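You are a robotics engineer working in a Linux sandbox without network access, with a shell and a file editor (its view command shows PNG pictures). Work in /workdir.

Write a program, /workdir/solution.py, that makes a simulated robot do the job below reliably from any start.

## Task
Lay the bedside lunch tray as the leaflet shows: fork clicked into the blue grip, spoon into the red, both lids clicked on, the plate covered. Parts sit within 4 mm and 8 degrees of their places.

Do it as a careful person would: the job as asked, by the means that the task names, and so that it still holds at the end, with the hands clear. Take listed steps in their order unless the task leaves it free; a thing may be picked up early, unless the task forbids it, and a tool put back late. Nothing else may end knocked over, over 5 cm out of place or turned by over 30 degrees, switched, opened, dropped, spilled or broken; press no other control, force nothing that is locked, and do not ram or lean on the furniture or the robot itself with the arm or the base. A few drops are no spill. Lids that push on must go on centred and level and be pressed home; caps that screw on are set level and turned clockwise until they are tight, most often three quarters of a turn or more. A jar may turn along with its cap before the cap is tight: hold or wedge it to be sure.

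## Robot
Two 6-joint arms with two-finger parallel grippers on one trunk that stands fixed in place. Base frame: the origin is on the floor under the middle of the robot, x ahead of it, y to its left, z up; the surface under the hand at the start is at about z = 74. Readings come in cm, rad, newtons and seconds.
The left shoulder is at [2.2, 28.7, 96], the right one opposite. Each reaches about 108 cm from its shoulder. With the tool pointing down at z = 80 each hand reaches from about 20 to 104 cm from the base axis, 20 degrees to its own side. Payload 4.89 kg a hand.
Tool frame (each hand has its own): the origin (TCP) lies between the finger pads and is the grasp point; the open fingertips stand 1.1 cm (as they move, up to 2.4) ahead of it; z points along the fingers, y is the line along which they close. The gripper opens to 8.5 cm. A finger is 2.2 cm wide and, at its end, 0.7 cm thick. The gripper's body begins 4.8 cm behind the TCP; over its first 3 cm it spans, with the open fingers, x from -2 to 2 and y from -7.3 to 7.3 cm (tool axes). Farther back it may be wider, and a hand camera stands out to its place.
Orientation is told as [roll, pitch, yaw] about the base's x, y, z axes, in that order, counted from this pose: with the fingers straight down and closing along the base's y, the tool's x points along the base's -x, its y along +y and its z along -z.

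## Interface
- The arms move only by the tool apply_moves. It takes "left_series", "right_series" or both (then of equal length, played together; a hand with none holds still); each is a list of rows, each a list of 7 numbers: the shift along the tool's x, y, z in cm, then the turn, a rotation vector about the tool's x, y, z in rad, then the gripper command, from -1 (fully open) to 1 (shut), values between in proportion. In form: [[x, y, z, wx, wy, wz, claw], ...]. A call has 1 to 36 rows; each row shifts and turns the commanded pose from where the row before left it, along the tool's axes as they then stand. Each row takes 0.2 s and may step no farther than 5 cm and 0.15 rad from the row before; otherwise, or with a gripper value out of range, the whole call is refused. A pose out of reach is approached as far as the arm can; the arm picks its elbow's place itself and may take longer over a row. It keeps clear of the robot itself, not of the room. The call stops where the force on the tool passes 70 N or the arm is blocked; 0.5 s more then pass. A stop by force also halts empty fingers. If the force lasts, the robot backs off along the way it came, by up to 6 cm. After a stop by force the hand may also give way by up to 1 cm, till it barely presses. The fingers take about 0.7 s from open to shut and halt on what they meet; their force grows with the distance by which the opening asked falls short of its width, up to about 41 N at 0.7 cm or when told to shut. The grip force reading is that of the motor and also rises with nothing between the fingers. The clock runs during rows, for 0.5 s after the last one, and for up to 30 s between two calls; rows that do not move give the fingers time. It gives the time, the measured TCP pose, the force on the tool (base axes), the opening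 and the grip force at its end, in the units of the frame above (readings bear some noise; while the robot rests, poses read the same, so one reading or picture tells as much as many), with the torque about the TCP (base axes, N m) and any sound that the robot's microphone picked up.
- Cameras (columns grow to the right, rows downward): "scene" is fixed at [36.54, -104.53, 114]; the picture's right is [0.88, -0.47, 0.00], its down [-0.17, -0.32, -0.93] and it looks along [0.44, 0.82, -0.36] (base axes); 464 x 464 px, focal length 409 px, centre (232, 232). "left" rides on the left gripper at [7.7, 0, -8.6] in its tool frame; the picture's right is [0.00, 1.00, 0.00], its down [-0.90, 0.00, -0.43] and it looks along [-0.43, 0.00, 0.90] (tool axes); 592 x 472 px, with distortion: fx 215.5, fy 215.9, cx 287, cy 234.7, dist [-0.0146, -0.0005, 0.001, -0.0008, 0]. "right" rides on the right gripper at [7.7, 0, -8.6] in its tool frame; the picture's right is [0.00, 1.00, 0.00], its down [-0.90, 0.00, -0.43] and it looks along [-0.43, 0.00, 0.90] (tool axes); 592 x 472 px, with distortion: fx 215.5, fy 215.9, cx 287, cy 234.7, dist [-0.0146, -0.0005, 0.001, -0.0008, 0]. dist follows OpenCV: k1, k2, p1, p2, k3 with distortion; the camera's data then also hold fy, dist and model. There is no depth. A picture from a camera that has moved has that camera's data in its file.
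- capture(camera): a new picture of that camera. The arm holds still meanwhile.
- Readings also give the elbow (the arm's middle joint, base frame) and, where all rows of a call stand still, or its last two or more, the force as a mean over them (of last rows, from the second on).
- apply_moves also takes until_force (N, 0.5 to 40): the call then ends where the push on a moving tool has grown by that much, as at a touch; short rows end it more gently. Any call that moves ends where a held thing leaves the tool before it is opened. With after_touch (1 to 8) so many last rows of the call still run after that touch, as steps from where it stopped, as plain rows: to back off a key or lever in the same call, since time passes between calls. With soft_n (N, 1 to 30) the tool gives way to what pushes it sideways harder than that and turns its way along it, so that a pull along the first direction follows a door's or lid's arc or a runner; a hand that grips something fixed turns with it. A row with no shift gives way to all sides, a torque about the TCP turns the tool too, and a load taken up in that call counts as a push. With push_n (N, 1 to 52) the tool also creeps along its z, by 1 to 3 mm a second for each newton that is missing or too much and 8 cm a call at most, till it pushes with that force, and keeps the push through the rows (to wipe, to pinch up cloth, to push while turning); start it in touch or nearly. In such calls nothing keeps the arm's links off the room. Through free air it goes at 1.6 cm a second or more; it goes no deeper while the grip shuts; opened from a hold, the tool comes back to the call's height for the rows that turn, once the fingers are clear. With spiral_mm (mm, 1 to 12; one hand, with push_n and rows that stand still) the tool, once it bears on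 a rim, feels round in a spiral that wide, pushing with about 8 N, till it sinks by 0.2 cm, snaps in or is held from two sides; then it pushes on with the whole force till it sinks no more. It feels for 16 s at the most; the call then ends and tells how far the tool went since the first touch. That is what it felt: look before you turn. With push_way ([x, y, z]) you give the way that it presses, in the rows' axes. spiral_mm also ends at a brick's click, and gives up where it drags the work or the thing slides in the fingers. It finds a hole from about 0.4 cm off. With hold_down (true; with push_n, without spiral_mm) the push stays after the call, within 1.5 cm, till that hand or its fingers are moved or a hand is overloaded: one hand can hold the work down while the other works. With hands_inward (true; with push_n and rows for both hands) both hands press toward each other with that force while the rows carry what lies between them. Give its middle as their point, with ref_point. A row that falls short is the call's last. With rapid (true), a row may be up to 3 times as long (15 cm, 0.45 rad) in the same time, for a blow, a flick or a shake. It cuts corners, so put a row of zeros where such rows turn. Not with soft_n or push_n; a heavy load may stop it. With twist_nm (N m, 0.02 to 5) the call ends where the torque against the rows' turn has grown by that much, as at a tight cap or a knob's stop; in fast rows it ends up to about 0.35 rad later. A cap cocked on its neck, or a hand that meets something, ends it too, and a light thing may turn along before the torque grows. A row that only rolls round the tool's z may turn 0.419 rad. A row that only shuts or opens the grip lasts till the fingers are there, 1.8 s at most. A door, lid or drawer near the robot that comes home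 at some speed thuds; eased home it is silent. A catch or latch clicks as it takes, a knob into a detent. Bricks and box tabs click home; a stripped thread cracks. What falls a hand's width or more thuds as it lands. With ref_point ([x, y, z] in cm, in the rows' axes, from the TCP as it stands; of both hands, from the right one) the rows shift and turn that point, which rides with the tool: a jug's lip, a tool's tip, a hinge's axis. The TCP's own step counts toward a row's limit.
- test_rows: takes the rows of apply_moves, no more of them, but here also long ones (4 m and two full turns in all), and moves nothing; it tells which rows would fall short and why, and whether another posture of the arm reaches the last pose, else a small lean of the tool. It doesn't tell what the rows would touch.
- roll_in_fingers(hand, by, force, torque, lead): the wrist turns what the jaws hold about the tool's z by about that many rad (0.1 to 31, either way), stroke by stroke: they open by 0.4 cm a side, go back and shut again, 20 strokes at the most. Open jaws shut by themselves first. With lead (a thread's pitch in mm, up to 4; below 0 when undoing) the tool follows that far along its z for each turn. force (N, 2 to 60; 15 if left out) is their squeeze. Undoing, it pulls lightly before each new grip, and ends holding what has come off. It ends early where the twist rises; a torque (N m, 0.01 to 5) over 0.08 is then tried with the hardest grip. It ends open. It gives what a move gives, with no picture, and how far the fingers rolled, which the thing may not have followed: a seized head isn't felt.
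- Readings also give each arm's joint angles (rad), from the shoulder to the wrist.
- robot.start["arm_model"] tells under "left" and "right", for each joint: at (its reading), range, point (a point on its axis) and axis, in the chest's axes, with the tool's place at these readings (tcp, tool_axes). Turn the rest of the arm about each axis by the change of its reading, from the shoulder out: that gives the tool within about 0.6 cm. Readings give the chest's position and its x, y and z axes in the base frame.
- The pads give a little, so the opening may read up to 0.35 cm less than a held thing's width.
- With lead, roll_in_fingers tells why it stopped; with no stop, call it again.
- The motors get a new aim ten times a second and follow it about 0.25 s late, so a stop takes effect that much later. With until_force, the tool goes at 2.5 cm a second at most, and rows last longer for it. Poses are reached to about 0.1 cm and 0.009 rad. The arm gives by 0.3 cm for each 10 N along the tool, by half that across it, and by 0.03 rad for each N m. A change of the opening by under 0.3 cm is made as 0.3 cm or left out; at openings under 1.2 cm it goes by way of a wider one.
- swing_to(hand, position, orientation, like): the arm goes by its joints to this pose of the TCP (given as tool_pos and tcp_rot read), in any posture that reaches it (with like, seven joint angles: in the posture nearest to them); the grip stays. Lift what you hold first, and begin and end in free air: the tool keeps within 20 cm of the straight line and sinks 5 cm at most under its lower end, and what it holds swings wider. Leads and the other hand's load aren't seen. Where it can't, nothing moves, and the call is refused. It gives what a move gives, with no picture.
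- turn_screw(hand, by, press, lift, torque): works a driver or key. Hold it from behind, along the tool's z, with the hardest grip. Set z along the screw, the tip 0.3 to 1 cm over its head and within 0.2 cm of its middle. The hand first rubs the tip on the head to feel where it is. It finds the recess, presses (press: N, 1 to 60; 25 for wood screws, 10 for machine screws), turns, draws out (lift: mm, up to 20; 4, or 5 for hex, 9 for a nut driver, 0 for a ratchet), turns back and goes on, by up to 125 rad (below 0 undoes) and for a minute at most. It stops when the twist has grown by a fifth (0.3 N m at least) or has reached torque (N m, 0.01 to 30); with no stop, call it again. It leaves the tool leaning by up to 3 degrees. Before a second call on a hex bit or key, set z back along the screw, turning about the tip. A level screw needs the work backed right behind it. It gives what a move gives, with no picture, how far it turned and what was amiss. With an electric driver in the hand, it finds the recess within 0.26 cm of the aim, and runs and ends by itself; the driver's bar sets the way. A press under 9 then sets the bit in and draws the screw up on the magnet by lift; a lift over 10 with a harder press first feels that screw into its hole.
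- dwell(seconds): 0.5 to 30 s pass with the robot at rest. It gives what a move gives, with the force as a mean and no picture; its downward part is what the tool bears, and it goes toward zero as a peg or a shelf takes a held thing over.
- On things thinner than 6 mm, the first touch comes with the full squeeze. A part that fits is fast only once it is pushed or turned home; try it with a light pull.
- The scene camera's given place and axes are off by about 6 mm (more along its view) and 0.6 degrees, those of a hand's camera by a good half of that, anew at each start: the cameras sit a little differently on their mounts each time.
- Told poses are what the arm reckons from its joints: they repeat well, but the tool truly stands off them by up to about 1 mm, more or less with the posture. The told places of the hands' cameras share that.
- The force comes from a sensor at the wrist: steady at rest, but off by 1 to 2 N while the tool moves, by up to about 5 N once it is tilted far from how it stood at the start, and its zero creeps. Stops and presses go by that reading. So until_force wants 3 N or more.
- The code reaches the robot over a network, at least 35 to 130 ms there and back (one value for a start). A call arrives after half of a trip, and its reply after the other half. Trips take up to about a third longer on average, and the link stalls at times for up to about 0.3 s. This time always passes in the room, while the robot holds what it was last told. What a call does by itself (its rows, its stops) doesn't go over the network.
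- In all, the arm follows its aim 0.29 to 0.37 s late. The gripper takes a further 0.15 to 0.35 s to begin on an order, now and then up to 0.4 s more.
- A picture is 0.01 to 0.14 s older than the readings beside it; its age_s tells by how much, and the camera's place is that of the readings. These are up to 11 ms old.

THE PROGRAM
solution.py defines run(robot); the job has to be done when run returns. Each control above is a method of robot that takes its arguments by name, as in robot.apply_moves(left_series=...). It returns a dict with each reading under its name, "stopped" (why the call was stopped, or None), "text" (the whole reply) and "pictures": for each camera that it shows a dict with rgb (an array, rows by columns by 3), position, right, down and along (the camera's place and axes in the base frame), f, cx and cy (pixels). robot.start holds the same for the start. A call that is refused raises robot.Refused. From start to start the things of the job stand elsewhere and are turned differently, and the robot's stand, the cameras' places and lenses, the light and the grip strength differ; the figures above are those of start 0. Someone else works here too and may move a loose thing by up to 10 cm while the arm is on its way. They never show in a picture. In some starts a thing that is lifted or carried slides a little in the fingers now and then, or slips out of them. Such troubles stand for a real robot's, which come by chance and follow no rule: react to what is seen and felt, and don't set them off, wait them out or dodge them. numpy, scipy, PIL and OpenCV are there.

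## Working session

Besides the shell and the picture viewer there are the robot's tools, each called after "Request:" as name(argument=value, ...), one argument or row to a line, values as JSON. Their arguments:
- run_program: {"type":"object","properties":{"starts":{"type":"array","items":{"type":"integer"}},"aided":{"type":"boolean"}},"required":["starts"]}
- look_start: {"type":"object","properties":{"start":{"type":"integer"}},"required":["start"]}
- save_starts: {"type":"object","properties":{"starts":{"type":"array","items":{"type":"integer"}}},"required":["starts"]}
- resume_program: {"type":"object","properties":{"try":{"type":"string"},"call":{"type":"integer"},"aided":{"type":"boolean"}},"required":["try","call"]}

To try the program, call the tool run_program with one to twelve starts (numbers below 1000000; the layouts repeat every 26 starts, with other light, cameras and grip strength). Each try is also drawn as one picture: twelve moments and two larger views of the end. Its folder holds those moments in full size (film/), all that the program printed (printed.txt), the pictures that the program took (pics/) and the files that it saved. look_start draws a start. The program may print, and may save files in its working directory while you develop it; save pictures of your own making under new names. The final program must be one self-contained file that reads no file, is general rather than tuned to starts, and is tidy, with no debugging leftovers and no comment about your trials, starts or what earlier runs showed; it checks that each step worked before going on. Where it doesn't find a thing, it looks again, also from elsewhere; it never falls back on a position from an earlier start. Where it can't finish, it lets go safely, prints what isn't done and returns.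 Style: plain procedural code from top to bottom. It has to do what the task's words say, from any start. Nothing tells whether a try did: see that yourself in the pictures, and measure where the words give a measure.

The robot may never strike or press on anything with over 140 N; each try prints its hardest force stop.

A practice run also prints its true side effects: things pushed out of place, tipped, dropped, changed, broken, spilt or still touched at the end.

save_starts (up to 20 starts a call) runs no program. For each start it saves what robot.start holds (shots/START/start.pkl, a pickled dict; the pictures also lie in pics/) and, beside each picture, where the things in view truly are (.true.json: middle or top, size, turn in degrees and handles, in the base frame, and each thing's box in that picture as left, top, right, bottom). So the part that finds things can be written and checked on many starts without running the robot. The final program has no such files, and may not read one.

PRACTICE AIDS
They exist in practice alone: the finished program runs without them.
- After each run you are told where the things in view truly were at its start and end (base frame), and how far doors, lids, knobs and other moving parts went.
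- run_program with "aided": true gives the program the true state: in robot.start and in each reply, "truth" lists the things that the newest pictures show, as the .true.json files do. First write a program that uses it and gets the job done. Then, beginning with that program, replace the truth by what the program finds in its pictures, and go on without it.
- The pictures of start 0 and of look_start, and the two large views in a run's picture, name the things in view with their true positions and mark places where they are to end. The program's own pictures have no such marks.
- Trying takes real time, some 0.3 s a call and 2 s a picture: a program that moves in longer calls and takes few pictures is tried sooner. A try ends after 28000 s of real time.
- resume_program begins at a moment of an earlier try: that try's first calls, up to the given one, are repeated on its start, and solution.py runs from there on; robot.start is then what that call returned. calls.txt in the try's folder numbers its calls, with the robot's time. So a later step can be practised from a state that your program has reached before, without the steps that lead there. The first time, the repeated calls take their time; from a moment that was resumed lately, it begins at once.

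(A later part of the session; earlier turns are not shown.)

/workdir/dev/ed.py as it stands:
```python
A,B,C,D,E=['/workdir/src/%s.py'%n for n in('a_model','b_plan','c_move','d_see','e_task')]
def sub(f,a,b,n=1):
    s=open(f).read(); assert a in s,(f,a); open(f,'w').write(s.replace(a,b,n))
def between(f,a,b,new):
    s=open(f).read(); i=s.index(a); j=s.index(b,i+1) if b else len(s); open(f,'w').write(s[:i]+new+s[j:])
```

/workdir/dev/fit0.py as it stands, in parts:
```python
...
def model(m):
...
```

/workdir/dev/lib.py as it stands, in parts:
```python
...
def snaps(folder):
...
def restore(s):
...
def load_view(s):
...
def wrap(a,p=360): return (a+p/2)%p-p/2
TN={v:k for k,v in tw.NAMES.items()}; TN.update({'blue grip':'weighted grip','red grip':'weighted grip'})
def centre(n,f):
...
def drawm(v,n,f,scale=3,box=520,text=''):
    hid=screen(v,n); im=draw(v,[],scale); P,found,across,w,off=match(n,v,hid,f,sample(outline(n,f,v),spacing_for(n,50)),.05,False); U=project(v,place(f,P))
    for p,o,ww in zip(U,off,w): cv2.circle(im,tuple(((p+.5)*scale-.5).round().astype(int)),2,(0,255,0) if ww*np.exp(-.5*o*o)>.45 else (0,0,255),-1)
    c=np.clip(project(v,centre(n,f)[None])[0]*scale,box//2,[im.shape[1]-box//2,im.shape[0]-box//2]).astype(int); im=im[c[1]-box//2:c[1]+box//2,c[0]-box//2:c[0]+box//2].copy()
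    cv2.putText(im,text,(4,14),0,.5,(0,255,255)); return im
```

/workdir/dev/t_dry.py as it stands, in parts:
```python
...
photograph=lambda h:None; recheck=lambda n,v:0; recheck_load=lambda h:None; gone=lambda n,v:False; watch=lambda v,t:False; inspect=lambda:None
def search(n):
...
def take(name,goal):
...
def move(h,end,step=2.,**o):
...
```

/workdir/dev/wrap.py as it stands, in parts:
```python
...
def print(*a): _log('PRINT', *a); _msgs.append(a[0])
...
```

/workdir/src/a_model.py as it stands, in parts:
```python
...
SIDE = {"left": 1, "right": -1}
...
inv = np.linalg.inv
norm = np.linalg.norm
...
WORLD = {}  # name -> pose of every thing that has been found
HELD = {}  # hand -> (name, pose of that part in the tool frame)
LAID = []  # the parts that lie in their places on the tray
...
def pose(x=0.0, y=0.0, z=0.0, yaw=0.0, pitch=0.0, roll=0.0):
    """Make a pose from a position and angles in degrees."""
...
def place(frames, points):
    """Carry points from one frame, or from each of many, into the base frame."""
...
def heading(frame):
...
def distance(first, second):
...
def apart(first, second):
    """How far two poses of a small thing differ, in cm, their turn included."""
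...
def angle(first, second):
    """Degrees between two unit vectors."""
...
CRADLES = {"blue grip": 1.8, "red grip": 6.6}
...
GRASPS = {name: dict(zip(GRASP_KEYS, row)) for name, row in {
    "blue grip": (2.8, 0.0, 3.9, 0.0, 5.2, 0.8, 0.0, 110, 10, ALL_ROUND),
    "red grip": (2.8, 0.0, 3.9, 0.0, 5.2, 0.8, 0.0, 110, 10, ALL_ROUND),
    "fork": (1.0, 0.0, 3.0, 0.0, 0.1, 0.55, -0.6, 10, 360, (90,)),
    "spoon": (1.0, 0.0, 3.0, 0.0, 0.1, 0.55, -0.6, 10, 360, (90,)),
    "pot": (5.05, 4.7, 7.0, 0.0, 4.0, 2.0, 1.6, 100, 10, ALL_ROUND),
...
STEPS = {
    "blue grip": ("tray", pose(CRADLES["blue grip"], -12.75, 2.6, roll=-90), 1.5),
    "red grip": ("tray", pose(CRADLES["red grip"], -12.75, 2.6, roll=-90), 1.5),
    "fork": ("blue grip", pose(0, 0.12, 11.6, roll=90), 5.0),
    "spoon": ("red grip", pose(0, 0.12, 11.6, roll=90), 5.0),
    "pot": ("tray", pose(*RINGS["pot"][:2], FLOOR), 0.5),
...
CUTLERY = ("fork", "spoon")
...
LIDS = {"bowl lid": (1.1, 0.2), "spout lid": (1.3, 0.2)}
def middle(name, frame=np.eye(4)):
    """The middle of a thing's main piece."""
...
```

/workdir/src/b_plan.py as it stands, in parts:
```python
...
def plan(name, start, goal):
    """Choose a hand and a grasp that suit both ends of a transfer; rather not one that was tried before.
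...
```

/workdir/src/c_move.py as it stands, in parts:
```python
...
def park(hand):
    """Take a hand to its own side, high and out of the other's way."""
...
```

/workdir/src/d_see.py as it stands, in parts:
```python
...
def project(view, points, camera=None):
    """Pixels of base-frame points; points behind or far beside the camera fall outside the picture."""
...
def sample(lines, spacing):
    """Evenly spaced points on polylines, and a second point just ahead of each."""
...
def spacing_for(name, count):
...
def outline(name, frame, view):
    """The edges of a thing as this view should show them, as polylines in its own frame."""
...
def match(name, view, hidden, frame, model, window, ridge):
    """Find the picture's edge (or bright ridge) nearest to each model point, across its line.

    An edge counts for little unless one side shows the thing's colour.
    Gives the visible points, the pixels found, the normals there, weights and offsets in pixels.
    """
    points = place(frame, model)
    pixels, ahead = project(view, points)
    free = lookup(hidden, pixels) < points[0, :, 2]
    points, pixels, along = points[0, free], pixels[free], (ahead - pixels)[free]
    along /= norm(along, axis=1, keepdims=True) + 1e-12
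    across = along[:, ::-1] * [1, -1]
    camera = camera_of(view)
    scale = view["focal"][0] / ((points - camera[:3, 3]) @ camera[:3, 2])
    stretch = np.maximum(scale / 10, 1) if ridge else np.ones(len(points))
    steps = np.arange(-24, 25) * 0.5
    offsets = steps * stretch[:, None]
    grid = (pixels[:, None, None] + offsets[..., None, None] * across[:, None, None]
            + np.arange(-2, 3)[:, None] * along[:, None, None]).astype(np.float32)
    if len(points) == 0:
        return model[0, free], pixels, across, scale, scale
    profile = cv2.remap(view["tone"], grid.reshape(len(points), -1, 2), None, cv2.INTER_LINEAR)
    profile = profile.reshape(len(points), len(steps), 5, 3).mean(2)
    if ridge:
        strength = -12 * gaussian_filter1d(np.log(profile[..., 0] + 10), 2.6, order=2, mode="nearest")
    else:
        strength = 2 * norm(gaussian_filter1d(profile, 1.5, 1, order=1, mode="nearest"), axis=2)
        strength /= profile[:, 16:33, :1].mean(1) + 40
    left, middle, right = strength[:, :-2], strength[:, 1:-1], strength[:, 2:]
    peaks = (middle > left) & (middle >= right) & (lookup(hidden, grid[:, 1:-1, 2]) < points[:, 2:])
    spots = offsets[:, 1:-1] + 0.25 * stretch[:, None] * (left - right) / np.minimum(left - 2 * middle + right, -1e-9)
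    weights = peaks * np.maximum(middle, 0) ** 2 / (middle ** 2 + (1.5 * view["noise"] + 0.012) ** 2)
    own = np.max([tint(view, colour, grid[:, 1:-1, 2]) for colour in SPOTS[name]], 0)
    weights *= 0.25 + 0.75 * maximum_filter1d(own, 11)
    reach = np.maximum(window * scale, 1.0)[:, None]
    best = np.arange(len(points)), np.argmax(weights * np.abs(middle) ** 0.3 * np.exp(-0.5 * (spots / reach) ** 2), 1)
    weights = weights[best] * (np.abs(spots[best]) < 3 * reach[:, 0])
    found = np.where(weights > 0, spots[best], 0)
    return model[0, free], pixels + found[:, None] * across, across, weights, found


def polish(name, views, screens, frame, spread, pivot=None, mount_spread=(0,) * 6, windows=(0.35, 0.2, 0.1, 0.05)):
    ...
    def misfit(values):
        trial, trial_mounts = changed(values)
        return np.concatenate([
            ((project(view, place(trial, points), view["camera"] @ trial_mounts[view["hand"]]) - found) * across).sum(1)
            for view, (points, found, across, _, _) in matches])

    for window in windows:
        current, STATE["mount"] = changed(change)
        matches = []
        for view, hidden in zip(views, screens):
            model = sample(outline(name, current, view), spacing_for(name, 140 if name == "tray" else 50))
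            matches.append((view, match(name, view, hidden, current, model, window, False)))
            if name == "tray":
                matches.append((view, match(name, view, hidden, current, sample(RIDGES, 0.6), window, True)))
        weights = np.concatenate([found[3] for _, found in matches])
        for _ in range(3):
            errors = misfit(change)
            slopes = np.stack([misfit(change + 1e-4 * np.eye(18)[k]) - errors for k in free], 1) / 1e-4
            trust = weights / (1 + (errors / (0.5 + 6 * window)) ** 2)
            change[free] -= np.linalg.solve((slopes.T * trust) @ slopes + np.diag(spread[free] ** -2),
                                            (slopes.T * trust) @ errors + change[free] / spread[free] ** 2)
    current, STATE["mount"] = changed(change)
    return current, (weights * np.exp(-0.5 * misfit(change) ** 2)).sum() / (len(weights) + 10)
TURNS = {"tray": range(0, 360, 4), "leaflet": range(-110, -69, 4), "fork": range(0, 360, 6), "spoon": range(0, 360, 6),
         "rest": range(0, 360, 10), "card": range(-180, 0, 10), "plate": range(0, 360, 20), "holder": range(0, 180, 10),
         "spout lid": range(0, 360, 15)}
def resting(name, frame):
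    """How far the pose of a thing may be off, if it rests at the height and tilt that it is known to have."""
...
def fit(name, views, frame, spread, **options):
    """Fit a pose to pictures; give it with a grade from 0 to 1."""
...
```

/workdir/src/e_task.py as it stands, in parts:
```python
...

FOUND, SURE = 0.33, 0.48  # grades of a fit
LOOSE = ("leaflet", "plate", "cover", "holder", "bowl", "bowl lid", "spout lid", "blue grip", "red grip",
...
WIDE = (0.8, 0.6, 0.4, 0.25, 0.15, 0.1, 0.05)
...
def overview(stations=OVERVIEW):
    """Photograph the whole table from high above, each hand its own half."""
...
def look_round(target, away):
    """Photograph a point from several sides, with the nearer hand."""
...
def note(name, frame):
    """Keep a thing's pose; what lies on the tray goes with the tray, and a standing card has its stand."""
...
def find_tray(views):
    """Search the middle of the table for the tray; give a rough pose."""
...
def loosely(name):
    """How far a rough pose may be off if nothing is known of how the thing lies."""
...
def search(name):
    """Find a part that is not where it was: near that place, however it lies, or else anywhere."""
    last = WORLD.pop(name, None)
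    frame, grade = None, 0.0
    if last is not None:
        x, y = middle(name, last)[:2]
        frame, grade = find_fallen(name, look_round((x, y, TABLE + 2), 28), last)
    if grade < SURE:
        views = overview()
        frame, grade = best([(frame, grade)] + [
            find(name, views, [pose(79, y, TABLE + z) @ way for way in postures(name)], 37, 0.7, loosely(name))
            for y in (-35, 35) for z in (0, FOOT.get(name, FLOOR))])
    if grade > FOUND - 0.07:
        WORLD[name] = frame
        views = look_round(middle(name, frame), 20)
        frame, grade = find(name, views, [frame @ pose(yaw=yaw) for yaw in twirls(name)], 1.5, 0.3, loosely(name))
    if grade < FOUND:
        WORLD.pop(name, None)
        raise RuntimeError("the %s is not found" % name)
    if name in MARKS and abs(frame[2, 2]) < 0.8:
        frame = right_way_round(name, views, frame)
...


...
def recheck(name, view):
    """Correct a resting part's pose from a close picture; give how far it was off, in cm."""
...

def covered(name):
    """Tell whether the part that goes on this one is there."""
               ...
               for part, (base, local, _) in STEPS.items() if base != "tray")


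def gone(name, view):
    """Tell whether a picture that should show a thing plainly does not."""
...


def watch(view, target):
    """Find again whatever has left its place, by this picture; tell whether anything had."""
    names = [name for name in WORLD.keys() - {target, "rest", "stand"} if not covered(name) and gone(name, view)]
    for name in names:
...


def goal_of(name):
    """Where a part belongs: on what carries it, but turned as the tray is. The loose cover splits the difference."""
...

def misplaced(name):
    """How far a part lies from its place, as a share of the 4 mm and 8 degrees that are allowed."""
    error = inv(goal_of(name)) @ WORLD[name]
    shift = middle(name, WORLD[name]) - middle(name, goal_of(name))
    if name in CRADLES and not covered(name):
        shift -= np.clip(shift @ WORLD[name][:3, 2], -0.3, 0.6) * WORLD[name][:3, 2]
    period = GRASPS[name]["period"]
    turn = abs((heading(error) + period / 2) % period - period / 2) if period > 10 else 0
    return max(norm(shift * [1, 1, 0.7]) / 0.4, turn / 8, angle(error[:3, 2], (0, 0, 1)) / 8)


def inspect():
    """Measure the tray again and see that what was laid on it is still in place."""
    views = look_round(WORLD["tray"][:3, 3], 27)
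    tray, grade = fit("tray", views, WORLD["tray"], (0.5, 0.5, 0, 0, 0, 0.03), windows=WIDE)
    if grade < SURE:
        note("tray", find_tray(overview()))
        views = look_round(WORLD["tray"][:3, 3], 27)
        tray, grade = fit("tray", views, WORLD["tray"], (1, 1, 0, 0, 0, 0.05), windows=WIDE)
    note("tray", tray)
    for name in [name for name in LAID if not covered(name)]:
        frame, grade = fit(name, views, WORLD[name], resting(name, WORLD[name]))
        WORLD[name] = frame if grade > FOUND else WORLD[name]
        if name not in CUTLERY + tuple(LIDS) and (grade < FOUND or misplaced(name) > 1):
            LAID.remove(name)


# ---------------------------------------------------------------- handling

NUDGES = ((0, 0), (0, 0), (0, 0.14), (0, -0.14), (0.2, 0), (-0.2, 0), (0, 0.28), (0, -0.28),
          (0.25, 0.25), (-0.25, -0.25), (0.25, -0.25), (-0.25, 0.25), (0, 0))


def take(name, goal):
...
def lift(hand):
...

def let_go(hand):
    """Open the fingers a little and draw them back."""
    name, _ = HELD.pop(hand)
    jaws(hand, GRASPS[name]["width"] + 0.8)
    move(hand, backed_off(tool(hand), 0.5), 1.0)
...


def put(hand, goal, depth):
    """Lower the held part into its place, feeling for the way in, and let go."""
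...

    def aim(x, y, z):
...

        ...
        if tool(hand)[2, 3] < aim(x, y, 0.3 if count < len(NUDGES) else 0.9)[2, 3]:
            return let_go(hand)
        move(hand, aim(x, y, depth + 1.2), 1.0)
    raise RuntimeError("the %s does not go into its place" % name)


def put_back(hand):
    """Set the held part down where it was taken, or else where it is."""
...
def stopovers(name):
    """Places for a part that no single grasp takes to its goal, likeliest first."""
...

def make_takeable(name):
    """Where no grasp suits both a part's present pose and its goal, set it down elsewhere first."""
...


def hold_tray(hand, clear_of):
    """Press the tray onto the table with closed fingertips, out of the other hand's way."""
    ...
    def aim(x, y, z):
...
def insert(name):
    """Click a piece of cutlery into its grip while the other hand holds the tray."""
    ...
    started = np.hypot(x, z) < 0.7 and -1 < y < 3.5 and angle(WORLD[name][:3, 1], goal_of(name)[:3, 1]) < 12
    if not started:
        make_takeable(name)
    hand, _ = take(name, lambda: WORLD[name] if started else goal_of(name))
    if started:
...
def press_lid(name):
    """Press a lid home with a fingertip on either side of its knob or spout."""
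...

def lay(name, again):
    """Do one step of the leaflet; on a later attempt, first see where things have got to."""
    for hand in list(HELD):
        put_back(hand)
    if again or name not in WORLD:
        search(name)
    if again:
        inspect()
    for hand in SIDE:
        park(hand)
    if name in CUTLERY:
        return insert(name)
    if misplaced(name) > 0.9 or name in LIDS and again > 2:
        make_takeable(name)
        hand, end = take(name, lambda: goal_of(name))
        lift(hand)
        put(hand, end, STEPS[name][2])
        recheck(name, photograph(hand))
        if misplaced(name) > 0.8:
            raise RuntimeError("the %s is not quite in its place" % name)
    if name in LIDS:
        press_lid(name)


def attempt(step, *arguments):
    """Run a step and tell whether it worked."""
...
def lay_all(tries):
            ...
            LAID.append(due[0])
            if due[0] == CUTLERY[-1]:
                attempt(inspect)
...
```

View /workdir/tmp/a.png

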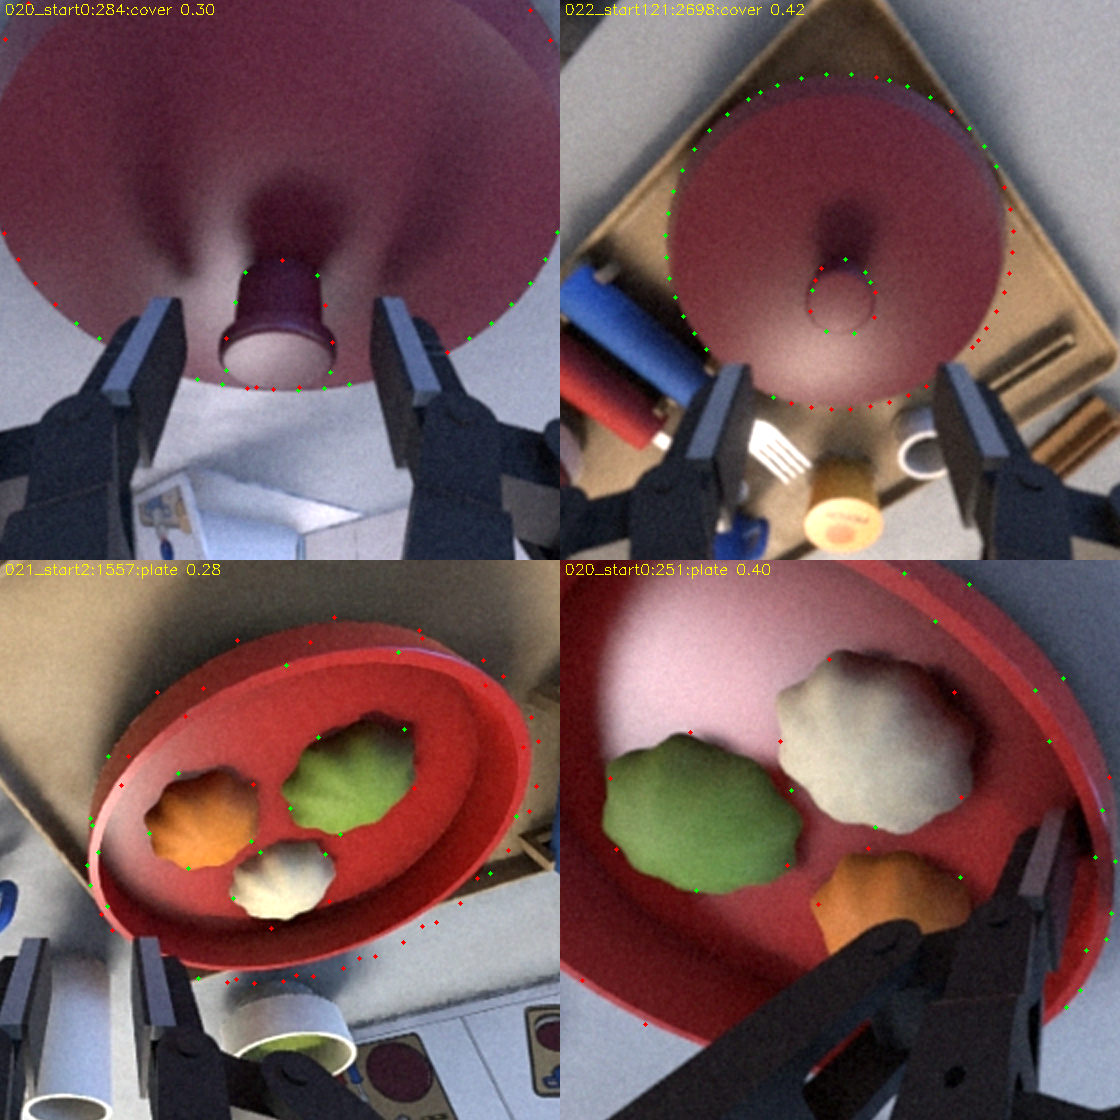

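```bash
cd /workdir/dev; python - <<'EOF'
from ed import *
sub(D,'''    Gives the visible points, the pixels found, the normals there, weights and offsets in pixels.
''','''    Gives the visible points, the pixels found, weights, and the normals there, shorter where the thing is near.
''')
sub(D,'''        return model[0, free], pixels, across, scale, scale
''','''        return model[0, free], pixels, scale, across
''')
sub(D,'''    found = np.where(weights > 0, spots[best], 0)
    return model[0, free], pixels + found[:, None] * across, across, weights, found
''','''    found = pixels + np.where(weights > 0, spots[best], 0)[:, None] * across
    return model[0, free], found, weights, across / np.maximum(0.07 * scale, 1)[:, None]
''')
sub(D,'for view, (points, found, across, _, _) in matches])','for view, (points, found, _, across) in matches])')
sub(D,'weights = np.concatenate([found[3] for _, found in matches])','weights = np.concatenate([found[2] for _, found in matches])')
sub('lib.py','P,found,across,w,off=match(n,v,hid,f,sample(outline(n,f,v),spacing_for(n,50)),.05,False); U=project(v,place(f,P))','P,found,w,across=match(n,v,hid,f,sample(outline(n,f,v),spacing_for(n,50)),.05,False); U=project(v,place(f,P)); off=((U-found)*across).sum(1)')
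EOF
python t_gr4.py '022_*' '021_*' '020_*' | grep take
cat > t_tray2.py <<'EOF'
from lib import *
for d in sorted(sum((glob.glob('../runs/'+a) for a in sys.argv[1:]),[])):
    if not os.path.exists(d+'/snaps.pkl'): continue
    S=snaps(d); G=[]
    for i,s in enumerate(S):
        if 'inspect' in s['tag'] and s['tag'].startswith('look_at') and 'search' not in s['tag']:
            if G and G[-1][-1][0]==i-1: G[-1].append((i,s))
            else: G.append([(i,s)])
    for g in G[:1]+G[1:][-2:]:
        ss=[s for _,s in g][:4]; restore(ss[0]); V=[load_view(s) for s in ss]
        t=[t for s in ss for t in s['truth'] if t['name']=='bedside tray'][0]; f0=WORLD['tray']
        ft=pose(*t['centre'][:2],74,heading(f0)); out=[]
        for st,w in((ft,(.35,.2,.1,.05)),(ft,WIDE),(pose(.5,-.4,0)@ft,WIDE),(pose(-.5,.6,0)@ft,WIDE)):
            f,gr=fit('tray',V,st,(0.5, 0.5, 0, 0, 0, 0.03), windows=w); out.append('%s %.2f'%((f[:2,3]-t['centre'][:2]).round(2),gr))
        print(d[8:],ss[0]['id'],len(LAID),(f0[:2,3]-t['centre'][:2]).round(2),*out,sep=' | ')
EOF
python t_tray2.py '022_*'
```

```text
('beaker', 'take') 37 [0.67 0.71 0.74] e [0.09 0.15] 020_start0:414
('blue grip', 'take') 39 [0.71 0.73 0.8 ] e [0.15 0.25] 021_start2:42
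('bowl', 'take') 39 [0.6  0.72 0.76] e [0.11 0.17] 020_start0:306
('bowl lid', 'take') 35 [0.51 0.63 0.7 ] e [0.09 0.17] 020_start0:336
('card', 'take') 36 [0.57 0.64 0.74] e [0.12 0.24] 020_start4:321
('cover', 'take') 34 [0.34 0.47 0.58] e [0.13 0.19] 020_start0:284
('cup', 'take') 38 [0.67 0.68 0.76] e [0.11 0.17] 021_start0:539
('fork', 'take') 31 [0.45 0.57 0.67] e [0.19 0.24] 021_start6:178
('holder', 'take') 40 [0.57 0.66 0.72] e [0.12 0.16] 020_start4:691
('plate', 'take') 42 [0.45 0.54 0.62] e [0.11 0.21] 020_start0:251
('pot', 'take') 35 [0.49 0.56 0.67] e [0.08 0.13] 022_start118:186
('red grip', 'take') 36 [0.62 0.66 0.73] e [0.14 0.3 ] 022_start114:70
('spoon', 'take') 30 [0.45 0.57 0.66] e [0.17 0.25] 021_start0:368
('spout lid', 'take') 38 [0.46 0.51 0.63] e [0.11 0.18] 020_start1:508
022_start111 | 175 | 4 | [ 0.07 -0.06] | [ 0.04 -0.1 ] 0.79 | [ 0.04 -0.1 ] 0.79 | [ 0.04 -0.1 ] 0.79 | [ 0.04 -0.1 ] 0.79
022_start111 | 457 | 14 | [ 0.04 -0.1 ] | [ 0.02 -0.09] 0.63 | [ 0.02 -0.09] 0.63 | [ 0.02 -0.09] 0.64 | [ 0.02 -0.09] 0.64
022_start114 | 175 | 4 | [-0.04 -0.12] | [-0.06 -0.11] 0.78 | [-0.06 -0.11] 0.78 | [-0.06 -0.11] 0.78 | [-0.06 -0.11] 0.78
022_start114 | 517 | 14 | [-0.06 -0.11] | [-0.08 -0.09] 0.57 | [-0.08 -0.09] 0.57 | [-0.08 -0.1 ] 0.57 | [-0.08 -0.09] 0.57
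022_start114 | 544 | 14 | [-0.4 -0.2] | [-0.06 -0.13] 0.53 | [-0.06 -0.13] 0.53 | [-0.06 -0.13] 0.53 | [-0.06 -0.13] 0.53
022_start118 | 174 | 4 | [0.03 0.02] | [-0.03  0.09] 0.73 | [-0.03  0.09] 0.73 | [-0.03  0.09] 0.73 | [-0.03  0.09] 0.73
022_start118 | 282 | 6 | [-0.02  0.08] | [-0.03  0.08] 0.71 | [-0.03  0.08] 0.71 | [-0.03  0.08] 0.71 | [-0.03  0.08] 0.71
022_start118 | 520 | 14 | [-0.02  0.07] | [-0.01  0.15] 0.64 | [-0.01  0.16] 0.64 | [-0.01  0.16] 0.65 | [-0.01  0.16] 0.64
022_start119 | 165 | 4 | [-0.01 -0.08] | [-0.   -0.07] 0.76 | [-0.   -0.07] 0.76 | [-0.   -0.07] 0.76 | [-0.   -0.07] 0.76
022_start119 | 464 | 14 | [-0.01 -0.07] | [-0.02 -0.09] 0.58 | [-0.02 -0.09] 0.58 | [-0.02 -0.09] 0.58 | [-0.02 -0.09] 0.58
022_start120 | 171 | 4 | [0.11 0.03] | [0.14 0.1 ] 0.74 | [0.14 0.1 ] 0.74 | [0.14 0.1 ] 0.74 | [0.14 0.1 ] 0.74
022_start120 | 455 | 14 | [0.14 0.1 ] | [0.12 0.2 ] 0.56 | [0.12 0.21] 0.56 | [0.12 0.21] 0.56 | [0.12 0.22] 0.56
022_start120 | 481 | 14 | [-0.3  0.4] | [0.12 0.17] 0.58 | [0.12 0.17] 0.58 | [0.12 0.17] 0.58 | [0.12 0.17] 0.58
022_start121 | 166 | 4 | [-0.04 -0.1 ] | [ 0.01 -0.13] 0.71 | [ 0.01 -0.13] 0.71 | [ 0.01 -0.13] 0.71 | [ 0.01 -0.13] 0.71
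022_start121 | 2777 | 11 | [-0.2  0.2] | [ 0.   -0.19] 0.55 | [ 0.   -0.19] 0.55 | [ 0.   -0.19] 0.55 | [-0.   -0.16] 0.54
022_start121 | 2812 | 12 | [-0.2  0.2] | [-0.  -0.2] 0.55 | [-0.   -0.19] 0.54 | [-0.  -0.2] 0.55 | [-0.09  0.04] 0.42
022_start122 | 173 | 4 | [0.01 0.02] | [-0.01  0.06] 0.80 | [-0.01  0.06] 0.80 | [-0.01  0.06] 0.80 | [-0.01  0.06] 0.80
022_start122 | 497 | 14 | [-0.05  0.06] | [-0.03  0.09] 0.60 | [-0.03  0.1 ] 0.60 | [-0.03  0.09] 0.60 | [-0.03  0.1 ] 0.60
022_start122 | 523 | 14 | [-0.1  0.2] | [-0.01  0.09] 0.63 | [-0.01  0.09] 0.63 | [-0.01  0.09] 0.63 | [-0.01  0.1 ] 0.62
```

```bash
cd /workdir/dev; python judge.py '022_start11[1489]' '022_start12[02]'; for k in 111 114 118 119 120 122; do echo == $k; grep -E "PRINT" ../runs/022_start$k/log.txt | cut -c1-150; done; cat ../runs/022_start114/printed.txt | head -30; ls ../runs/022_start114
```

```text
022_start111 plate(0.03 0.18 0.0 y-1) bowl(-0.04 0.04 0.0) holder(0.14 -0.02 0.0) pot(0.07 0.08 0.0) cup(0.17 0.11 0.0) cover(0.13 0.18 0.1) beaker(0.24 -0.02 0.0) card(0.08 0.15 0.0) fork(-0.02 -0.28 0.0 y-1) !!spoon(0.07 -0.37 0.0 y-1) bowl lid(-0.04 0.04 0.0) spout lid(0.24 -0.02 0.0 y-2)
022_start114 plate(0.16 -0.26 0.0 y-1) bowl(0.21 0.11 0.0) holder(0.03 0.15 0.0 y1) pot(0.01 -0.05 0.0) cup(0.00 -0.06 0.0) cover(0.16 -0.26 0.1) beaker(-0.06 0.26 0.0) card(-0.00 -0.13 0.0 y1) fork(-0.06 -0.34 0.0 y1) spoon(0.13 -0.30 0.0) bowl lid(0.21 0.11 0.0) spout lid(-0.06 0.26 0.0 y1)
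022_start118 plate(0.09 -0.21 0.0 y1) bowl(0.08 0.19 0.0) holder(-0.07 0.05 0.0 y1) pot(-0.05 -0.06 0.0) cup(-0.17 -0.01 0.0) cover(-0.01 -0.20 0.1) beaker(-0.17 0.06 0.0) card(-0.09 -0.09 0.0 y1) fork(0.11 -0.32 0.1 y1) spoon(0.00 -0.23 0.0 y1) bowl lid(0.08 0.19 0.0) spout lid(-0.17 0.06 0.0 y3)
022_start119 plate(-0.07 -0.02 0.0 y1) bowl(-0.04 0.04 0.0) holder(-0.06 0.18 0.0 y1) pot(-0.13 -0.02 0.0) cup(-0.13 -0.09 0.0) cover(0.03 -0.02 0.1) beaker(0.04 0.28 0.0) card(-0.03 -0.14 0.0) !!fork(-0.02 -0.38 0.0) !!spoon(-0.13 -0.36 0.0) bowl lid(-0.04 0.04 0.0) spout lid(0.04 0.28 0.0 y-2)
022_start120 plate(-0.17 0.09 0.0) bowl(-0.03 0.14 0.0) holder(0.04 -0.02 0.0 y-2) pot(-0.13 0.08 0.0) cup(-0.03 0.01 0.0) cover(-0.07 0.08 0.1) beaker(0.04 -0.12 0.0) card(0.07 0.05 0.0) fork(-0.02 -0.28 0.0) spoon(-0.02 -0.26 0.0 y-1) bowl lid(-0.03 0.14 0.0) spout lid(0.04 -0.12 0.0 y-2)
022_start122 plate(-0.03 0.12 0.0) bowl(-0.16 -0.15 0.0) holder(-0.03 0.02 0.0 y1) pot(-0.07 -0.08 0.0) cup(-0.07 -0.01 0.0) cover(-0.03 0.02 0.1) beaker(-0.13 -0.08 0.0) card(0.02 -0.05 0.0) fork(0.02 -0.32 0.0 y-1) spoon(-0.07 -0.34 0.0) bowl lid(-0.16 -0.15 0.0) spout lid(-0.13 -0.08 0.0)
== 111
 822.9  PRINT not done: bowl lid
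== 114
 938.4  PRINT the tray is laid
== 118
 518.1  PRINT 518 s: the card is not quite in its place
1001.2  PRINT not done: red grip
== 119
 840.7  PRINT the tray is laid
== 120
 852.1  PRINT not done: bowl lid
== 122
 683.9  PRINT 684 s: the holder is not where it was
 995.2  PRINT the tray is laid
0 problems; the tray is laid cpu 122
calls.txt
film
film.png
log.txt
pics
printed.txt
snaps.pkl
solution.py
```

```bash
cd /workdir; ls start0/pics; cat start0/pics/000_scene.json | head -c 1500; python -c "
import cv2
im=cv2.imread('start0/pics/000_scene.png'); print(im.shape)
im=cv2.imread('start0/pics/000_left.png'); print(im.shape)"
```

```text
000_left.json
000_left.png
000_right.json
000_right.png
000_scene.json
000_scene.png
{"position": [36.54, -104.53, 114.0], "right": [0.8832, -0.469, 0.0], "down": [-0.1703, -0.3206, -0.9318], "along": [0.437, 0.8229, -0.363], "f": 408.9, "cx": 232.0, "cy": 232.0, "age_s": 0.093}(464, 464, 3)
(472, 592, 3)
```

View /workdir/runs/022_start119/film.png

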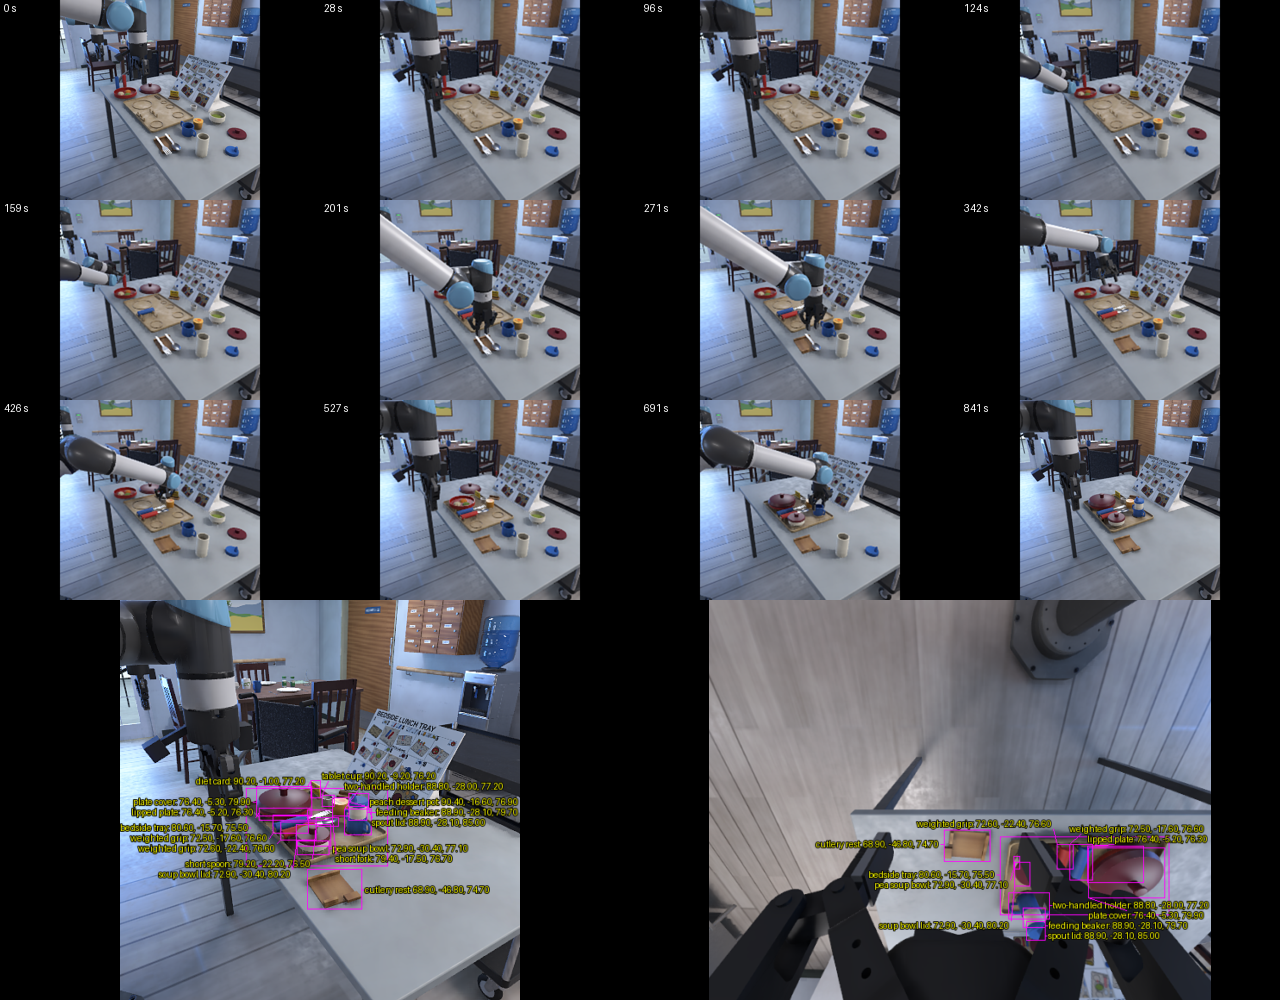

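```bash
cd /workdir/dev; cat > t_insp.py <<'EOF'
from lib import *
R={}
for d in sorted(sum((glob.glob('../runs/'+a) for a in sys.argv[1:]),[])):
    if not os.path.exists(d+'/snaps.pkl'): continue
    S=snaps(d); G=[]
    for i,s in enumerate(S):
        if 'inspect' in s['tag'] and s['tag'].startswith('look_at') and 'search' not in s['tag']:
            if G and G[-1][-1][0]==i-1: G[-1].append((i,s))
            else: G.append([(i,s)])
    for g in G[:1]+G[1:][-1:]+G[1:][len(G)//2-1:len(G)//2]:
        ss=[s for _,s in g][:4]; restore(ss[0]); V=[load_view(s) for s in ss]
        T=[t for s in ss for t in s['truth']]
        tr=[t for t in T if t['name']=='bedside tray'][0]
        f,gr=fit('tray',V,WORLD['tray'],(0.5, 0.5, 0, 0, 0, 0.03), windows=WIDE); note('tray',f); et=f[:3,3]-tr['centre']; et[2]=0
        for n in LAID:
            tt=[t for t in T if t['name']==TN[n]]
            if not tt: continue
            t=min(tt,key=lambda t:norm(t['centre']-centre(n,WORLD[n])))
            if norm(t['centre']-centre(n,WORLD[n]))>1: continue
            f,gr=fit(n,V,WORLD[n],(.5,.5,.3,.1,.1,.12 if n in TURNS or n in CRADLES else 0) if n not in CUTLERY else loosely(n))
            e=centre(n,f)-t['centre']-et; ax=f[:3,1 if n in CUTLERY else 2]
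            R.setdefault((n,covered(n)),[]).append((norm(e[:2]),e[2],angle(ax,(0,0,1))-t['tilt'],wrap(heading(f)-t['yaw'],180) if GRASPS[n]['period']>10 else 0,gr))
for k,r in sorted(R.items()): r=np.array(r); print(k,len(r),'xy %.2f %.2f'%(np.median(r[:,0]),r[:,0].max()),'z %.2f %.2f %.2f'%tuple(np.percentile(r[:,1],(0,50,100))),'tilt %.1f %.1f'%(np.median(abs(r[:,2])),abs(r[:,2]).max()),'yaw %.1f'%abs(r[:,3]).max(),'g %.2f %.2f'%(r[:,4].min(),np.median(r[:,4])))
EOF
python t_insp.py '022_*' '021_*'
```

```text
('beaker', True) 19 xy 0.08 0.16 z 0.55 0.57 0.64 tilt 3.7 5.0 yaw 0.0 g 0.28 0.36
('blue grip', False) 11 xy 0.06 0.12 z -0.05 -0.01 0.05 tilt 0.1 0.4 yaw 0.0 g 0.82 0.86
('blue grip', True) 25 xy 0.07 0.15 z -0.04 -0.00 0.03 tilt 0.1 0.7 yaw 0.0 g 0.79 0.88
('bowl', True) 19 xy 0.19 0.29 z 0.38 0.45 0.52 tilt 5.8 7.4 yaw 0.0 g 0.29 0.34
('bowl lid', False) 19 xy 0.07 0.15 z -0.06 0.01 0.06 tilt 0.2 1.0 yaw 0.0 g 0.66 0.73
('card', False) 14 xy 0.06 0.13 z -0.08 0.01 0.08 tilt 0.5 1.5 yaw 0.8 g 0.74 0.81
('cover', False) 16 xy 0.07 0.15 z -0.09 -0.03 0.03 tilt 0.3 0.5 yaw 0.0 g 0.50 0.58
('cup', False) 20 xy 0.07 0.16 z -0.04 0.01 0.09 tilt 0.8 1.7 yaw 0.0 g 0.68 0.86
('fork', False) 25 xy 0.12 0.16 z 0.03 0.11 0.15 tilt 1.1 2.9 yaw 2.3 g 0.55 0.75
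('holder', True) 19 xy 0.10 0.16 z -0.16 0.01 0.18 tilt 0.7 2.9 yaw 3.2 g 0.33 0.54
('plate', False) 1 xy 0.07 0.07 z -0.01 -0.01 -0.01 tilt 0.2 0.2 yaw 1.1 g 0.65 0.65
('plate', True) 17 xy 0.08 0.46 z -0.02 0.03 0.10 tilt 0.4 3.3 yaw 2.4 g 0.00 0.18
('pot', False) 20 xy 0.05 0.14 z -0.03 0.02 0.06 tilt 0.7 1.0 yaw 0.0 g 0.67 0.73
('red grip', False) 3 xy 0.02 0.02 z -0.02 -0.02 -0.01 tilt 0.0 0.1 yaw 0.0 g 0.85 0.86
('red grip', True) 29 xy 0.08 0.17 z -0.08 -0.02 0.02 tilt 0.2 0.6 yaw 0.0 g 0.77 0.86
('spoon', False) 27 xy 0.07 0.16 z 0.05 0.10 0.16 tilt 1.2 1.8 yaw 0.5 g 0.65 0.74
('spout lid', False) 19 xy 0.09 0.20 z 0.03 0.07 0.10 tilt 0.3 1.9 yaw 2.7 g 0.52 0.64
```

```bash
cd /workdir/dev; cat > e35.py <<'EOF'
from ed import *
sub(E,'FOUND, SURE = 0.33, 0.48  # grades of a fit','LOST, FOUND, SURE = 0.26, 0.33, 0.48  # grades of a fit')
sub(E,'FOUND - 0.07','LOST',9)
sub(E,'''    if grade < FOUND:
        raise RuntimeError("the %s is not where it was" % name)
    note(name, frame)
''','''    if grade < (LOST if apart(before, frame) < 0.4 else FOUND):
        raise RuntimeError("the %s is not where it was" % name)
    note(name, frame)
''')
between(E,'def covered','def gone','''def on_top(name):
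    """The part that goes on this one, if it is there; else None."""
    return next((part for part, (base, local, _) in STEPS.items() if base == name != "tray"
                 and part in WORLD and distance(WORLD[part], WORLD[name] @ local) < 3), None)


''')
sub(E,'if not covered(name) and gone(name, view)]','if not on_top(name) and gone(name, view)]')
between(E,'def misplaced','# ---------------------------------------------------------------- handling','''def misplaced(name):
    """How far a part is from sitting in its place; from 1 on that is more than its seat's play and my error."""
    error = inv(goal_of(name)) @ WORLD[name]
    shift = middle(name, WORLD[name]) - middle(name, goal_of(name))
    if name in CRADLES:
        shift -= np.clip(shift @ WORLD[name][:3, 2], -0.3, 0.0 if on_top(name) else 0.6) * WORLD[name][:3, 2]
    period = GRASPS[name]["period"]
    turn = abs((heading(error) + period / 2) % period - period / 2) if period > 10 else 0
    return max(norm(shift[:2]) / 0.45, shift[2] / 0.25, -shift[2] / 0.6, turn / 6, angle(error[:3, 2], (0, 0, 1)) / 6)


def inspect():
    """Measure the tray again, and strike from the list what no longer sits in its place and can be laid anew."""
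    views = look_round(WORLD["tray"][:3, 3], 27)
    tray, grade = fit("tray", views, WORLD["tray"], (0.5, 0.5, 0, 0, 0, 0.03), windows=WIDE)
    if grade < SURE:
        note("tray", find_tray(overview()))
        views = look_round(WORLD["tray"][:3, 3], 27)
        tray, grade = fit("tray", views, WORLD["tray"], (1, 1, 0, 0, 0, 0.05), windows=WIDE)
    note("tray", tray)
    for name in [name for name in LAID if name not in ("plate", "bowl", "beaker") or not on_top(name)]:
        frame, grade = fit(name, views, WORLD[name], resting(name, WORLD[name]))
        tipped, tipped_grade = fit(name, views, WORLD[name], loosely(name))
        if tipped_grade > 1.15 * grade and not on_top(name):
            frame, grade = tipped, tipped_grade
        if grade > FOUND:
            WORLD[name] = frame
        fast = {name, on_top(name), on_top(on_top(name))} & set(LAID) & {*CUTLERY, *LIDS}
        if not fast and (misplaced(name) > 1 or grade < FOUND and not on_top(name)):
            LAID[:] = [part for part in LAID if part not in (name, on_top(name))]


''')
sub(E,'''            return let_go(hand)
        move(hand, aim(x, y, depth + 1.2), 1.0)''','''            let_go(hand)
            WORLD[name] = goal
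            return
        move(hand, aim(x, y, depth + 1.2), 1.0)''')
between(E,'def make_takeable','def hold_tray','''def carry(name, goal, depth):
    """Take a part, set it down at a goal and see where it has come to rest."""
    hand, end = take(name, goal)
    lift(hand)
    put(hand, end, depth)
    recheck(name, photograph(hand))
    return hand


def set_aside(name):
    """Set a part down on a free spot from which one grasp takes it to its place."""
    for stop, depth in stopovers(name):
        if plan(name, WORLD[name], stop) is not None and plan(name, stop, goal_of(name)) is not None:
            return park(carry(name, lambda: stop, depth))
    raise RuntimeError("no hand can take the %s" % name)


''')
sub(E,'''    if not started:
        make_takeable(name)
''','''    if not started and plan(name, WORLD[name], goal_of(name)) is None:
        set_aside(name)
''')
between(E,'def lay(','def attempt','''def lay(name, again):
    """Do one step of the leaflet; on a later attempt, first see where things have got to."""
    for hand in list(HELD):
        put_back(hand)
    if name in WORLD and on_top(name):
        set_aside(on_top(name))
    if again or name not in WORLD:
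        search(name)
    if again:
        inspect()
    for hand in SIDE:
        park(hand)
    if name in CUTLERY:
        return insert(name)
    if misplaced(name) > 1 or name in LIDS and again > 2:
        if plan(name, WORLD[name], goal_of(name)) is None:
            set_aside(name)
        carry(name, lambda: goal_of(name), STEPS[name][2])
        if misplaced(name) > 0.8:
            raise RuntimeError("the %s is not quite in its place" % name)
    if name in LIDS:
        press_lid(name)


''')
sub(E,'if due[0] == CUTLERY[-1]:','if due[0] in ("spoon", "beaker"):')
EOF
python e35.py; grep -n "covered" ../src/*.py; cat t_dry.py; cat t_gone.py | head -40
```

```text
"""dry run with perfect sight: planning only"""
exec(open('lib.py').read())
import fake
from layouts import truth
note_=[]; cur={}
def survey():
    s=STATE['robot'].s; park('left'); park('right')
    fs=glob.glob(f'/workdir/runs/019_start{s}/snap_001_survey.pkl')
    W=tw.layout(fs[0].rsplit('/',1)[0])[0] if fs else tw.world_of(truth(s))
    if 'leaflet' not in W: W['leaflet']=pose(W['tray'][0,3]+31,W['tray'][1,3],74,-90)
    WORLD.update(W); cur['miss']=[n for n in STEPS if n not in W]
photograph=lambda h:None; recheck=lambda n,v:0; recheck_load=lambda h:None; gone=lambda n,v:False; watch=lambda v,t:False; inspect=lambda:None
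def search(n):
    if n not in WORLD: raise RuntimeError('unseen')
push_till_click=lambda *a:True
_jaws=jaws; _move=move; _follow=follow; _take=take
def take(name,goal):
    cur['name']=name; return _take(name,goal)
def jaws(h,w):
    n=cur.get('name'); fr=sys._getframe(1)
    if fr.f_code.co_name=='take' and w==GRASPS[n]['squeeze']: w=GRASPS[n]['width']
    _jaws(h,w)
def move(h,end,step=2.,**o):
    fn=sys._getframe(1).f_code.co_name
    if fn=='put' and o: end=pose(z=.7)@end
    r=_move(h,end,step,**o)
    return 'touch' if fn=='hold_tray' and o else r
def follow(h,path,step=3.5,**o):
    if len(path)>2 and h in HELD:
        n,it=HELD[h]; z=place(path@it,np.concatenate(SOLIDS[n]))[...,2].min(1)-74; d=norm(np.diff(path[:,:3,3],axis=0),axis=1)
        note_.append('%s%s %s%.0f/%.1f/%.0f'%(n[:2],n.split()[-1][0]*(' ' in n),h[0],d.sum(),(z[1:]@d)/d.sum(),z.max()))
    return _follow(h,path,step,**o)
fake.Fake.Refused=KeyError
if __name__=='__main__':
  for s in map(int,sys.argv[1:]):
    f=fake.Fake(s); f.r.update(left_grip_force=9,right_grip_force=9); f.start=f.r; note_.clear(); t=time.time(); msgs=[]; print0=print
    globals()['print']=lambda *a,**k:msgs.append(a[0].split(': ')[-1])
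    run(f); del globals()['print']
    print(s,' '.join(note_),cur['miss'],set(msgs)-{'the tray is laid','unseen'},f.calls,f.rows,round(time.time()-t),flush=True)
exec(open('lib.py').read())
import re
ims=[]
for d in sorted(glob.glob('../runs/'+sys.argv[1])):
    S={s['id']:s for s in snaps(d)}; pid=None; seen=set()
    for l in open(d+'/log.txt'):
        m=re.search(r'photo (\d+)',l)
        if m: pid=int(m.group(1))
        m=re.search(r'= gone \((.*?)\) -> True',l) or re.search(r"! recheck RuntimeError\('the (.*?) is not where",l)
        if m and m.group(1) not in seen:
            n=m.group(1); seen.add(n); s=S[pid]; v=restore(s)
            if n not in WORLD: continue
            f,g=fit(n,[v],WORLD[n],resting(n,WORLD[n])); c=colour_score(n,[v],[screen(v,n)],f[None])[0]
            ims.append(draw(v,[(n,WORLD[n])],2,box=256,gain=1,text='%s %d %s g%.2f c%.2f'%(d[17:],pid,n,g,c)))
grid(ims,7)
```

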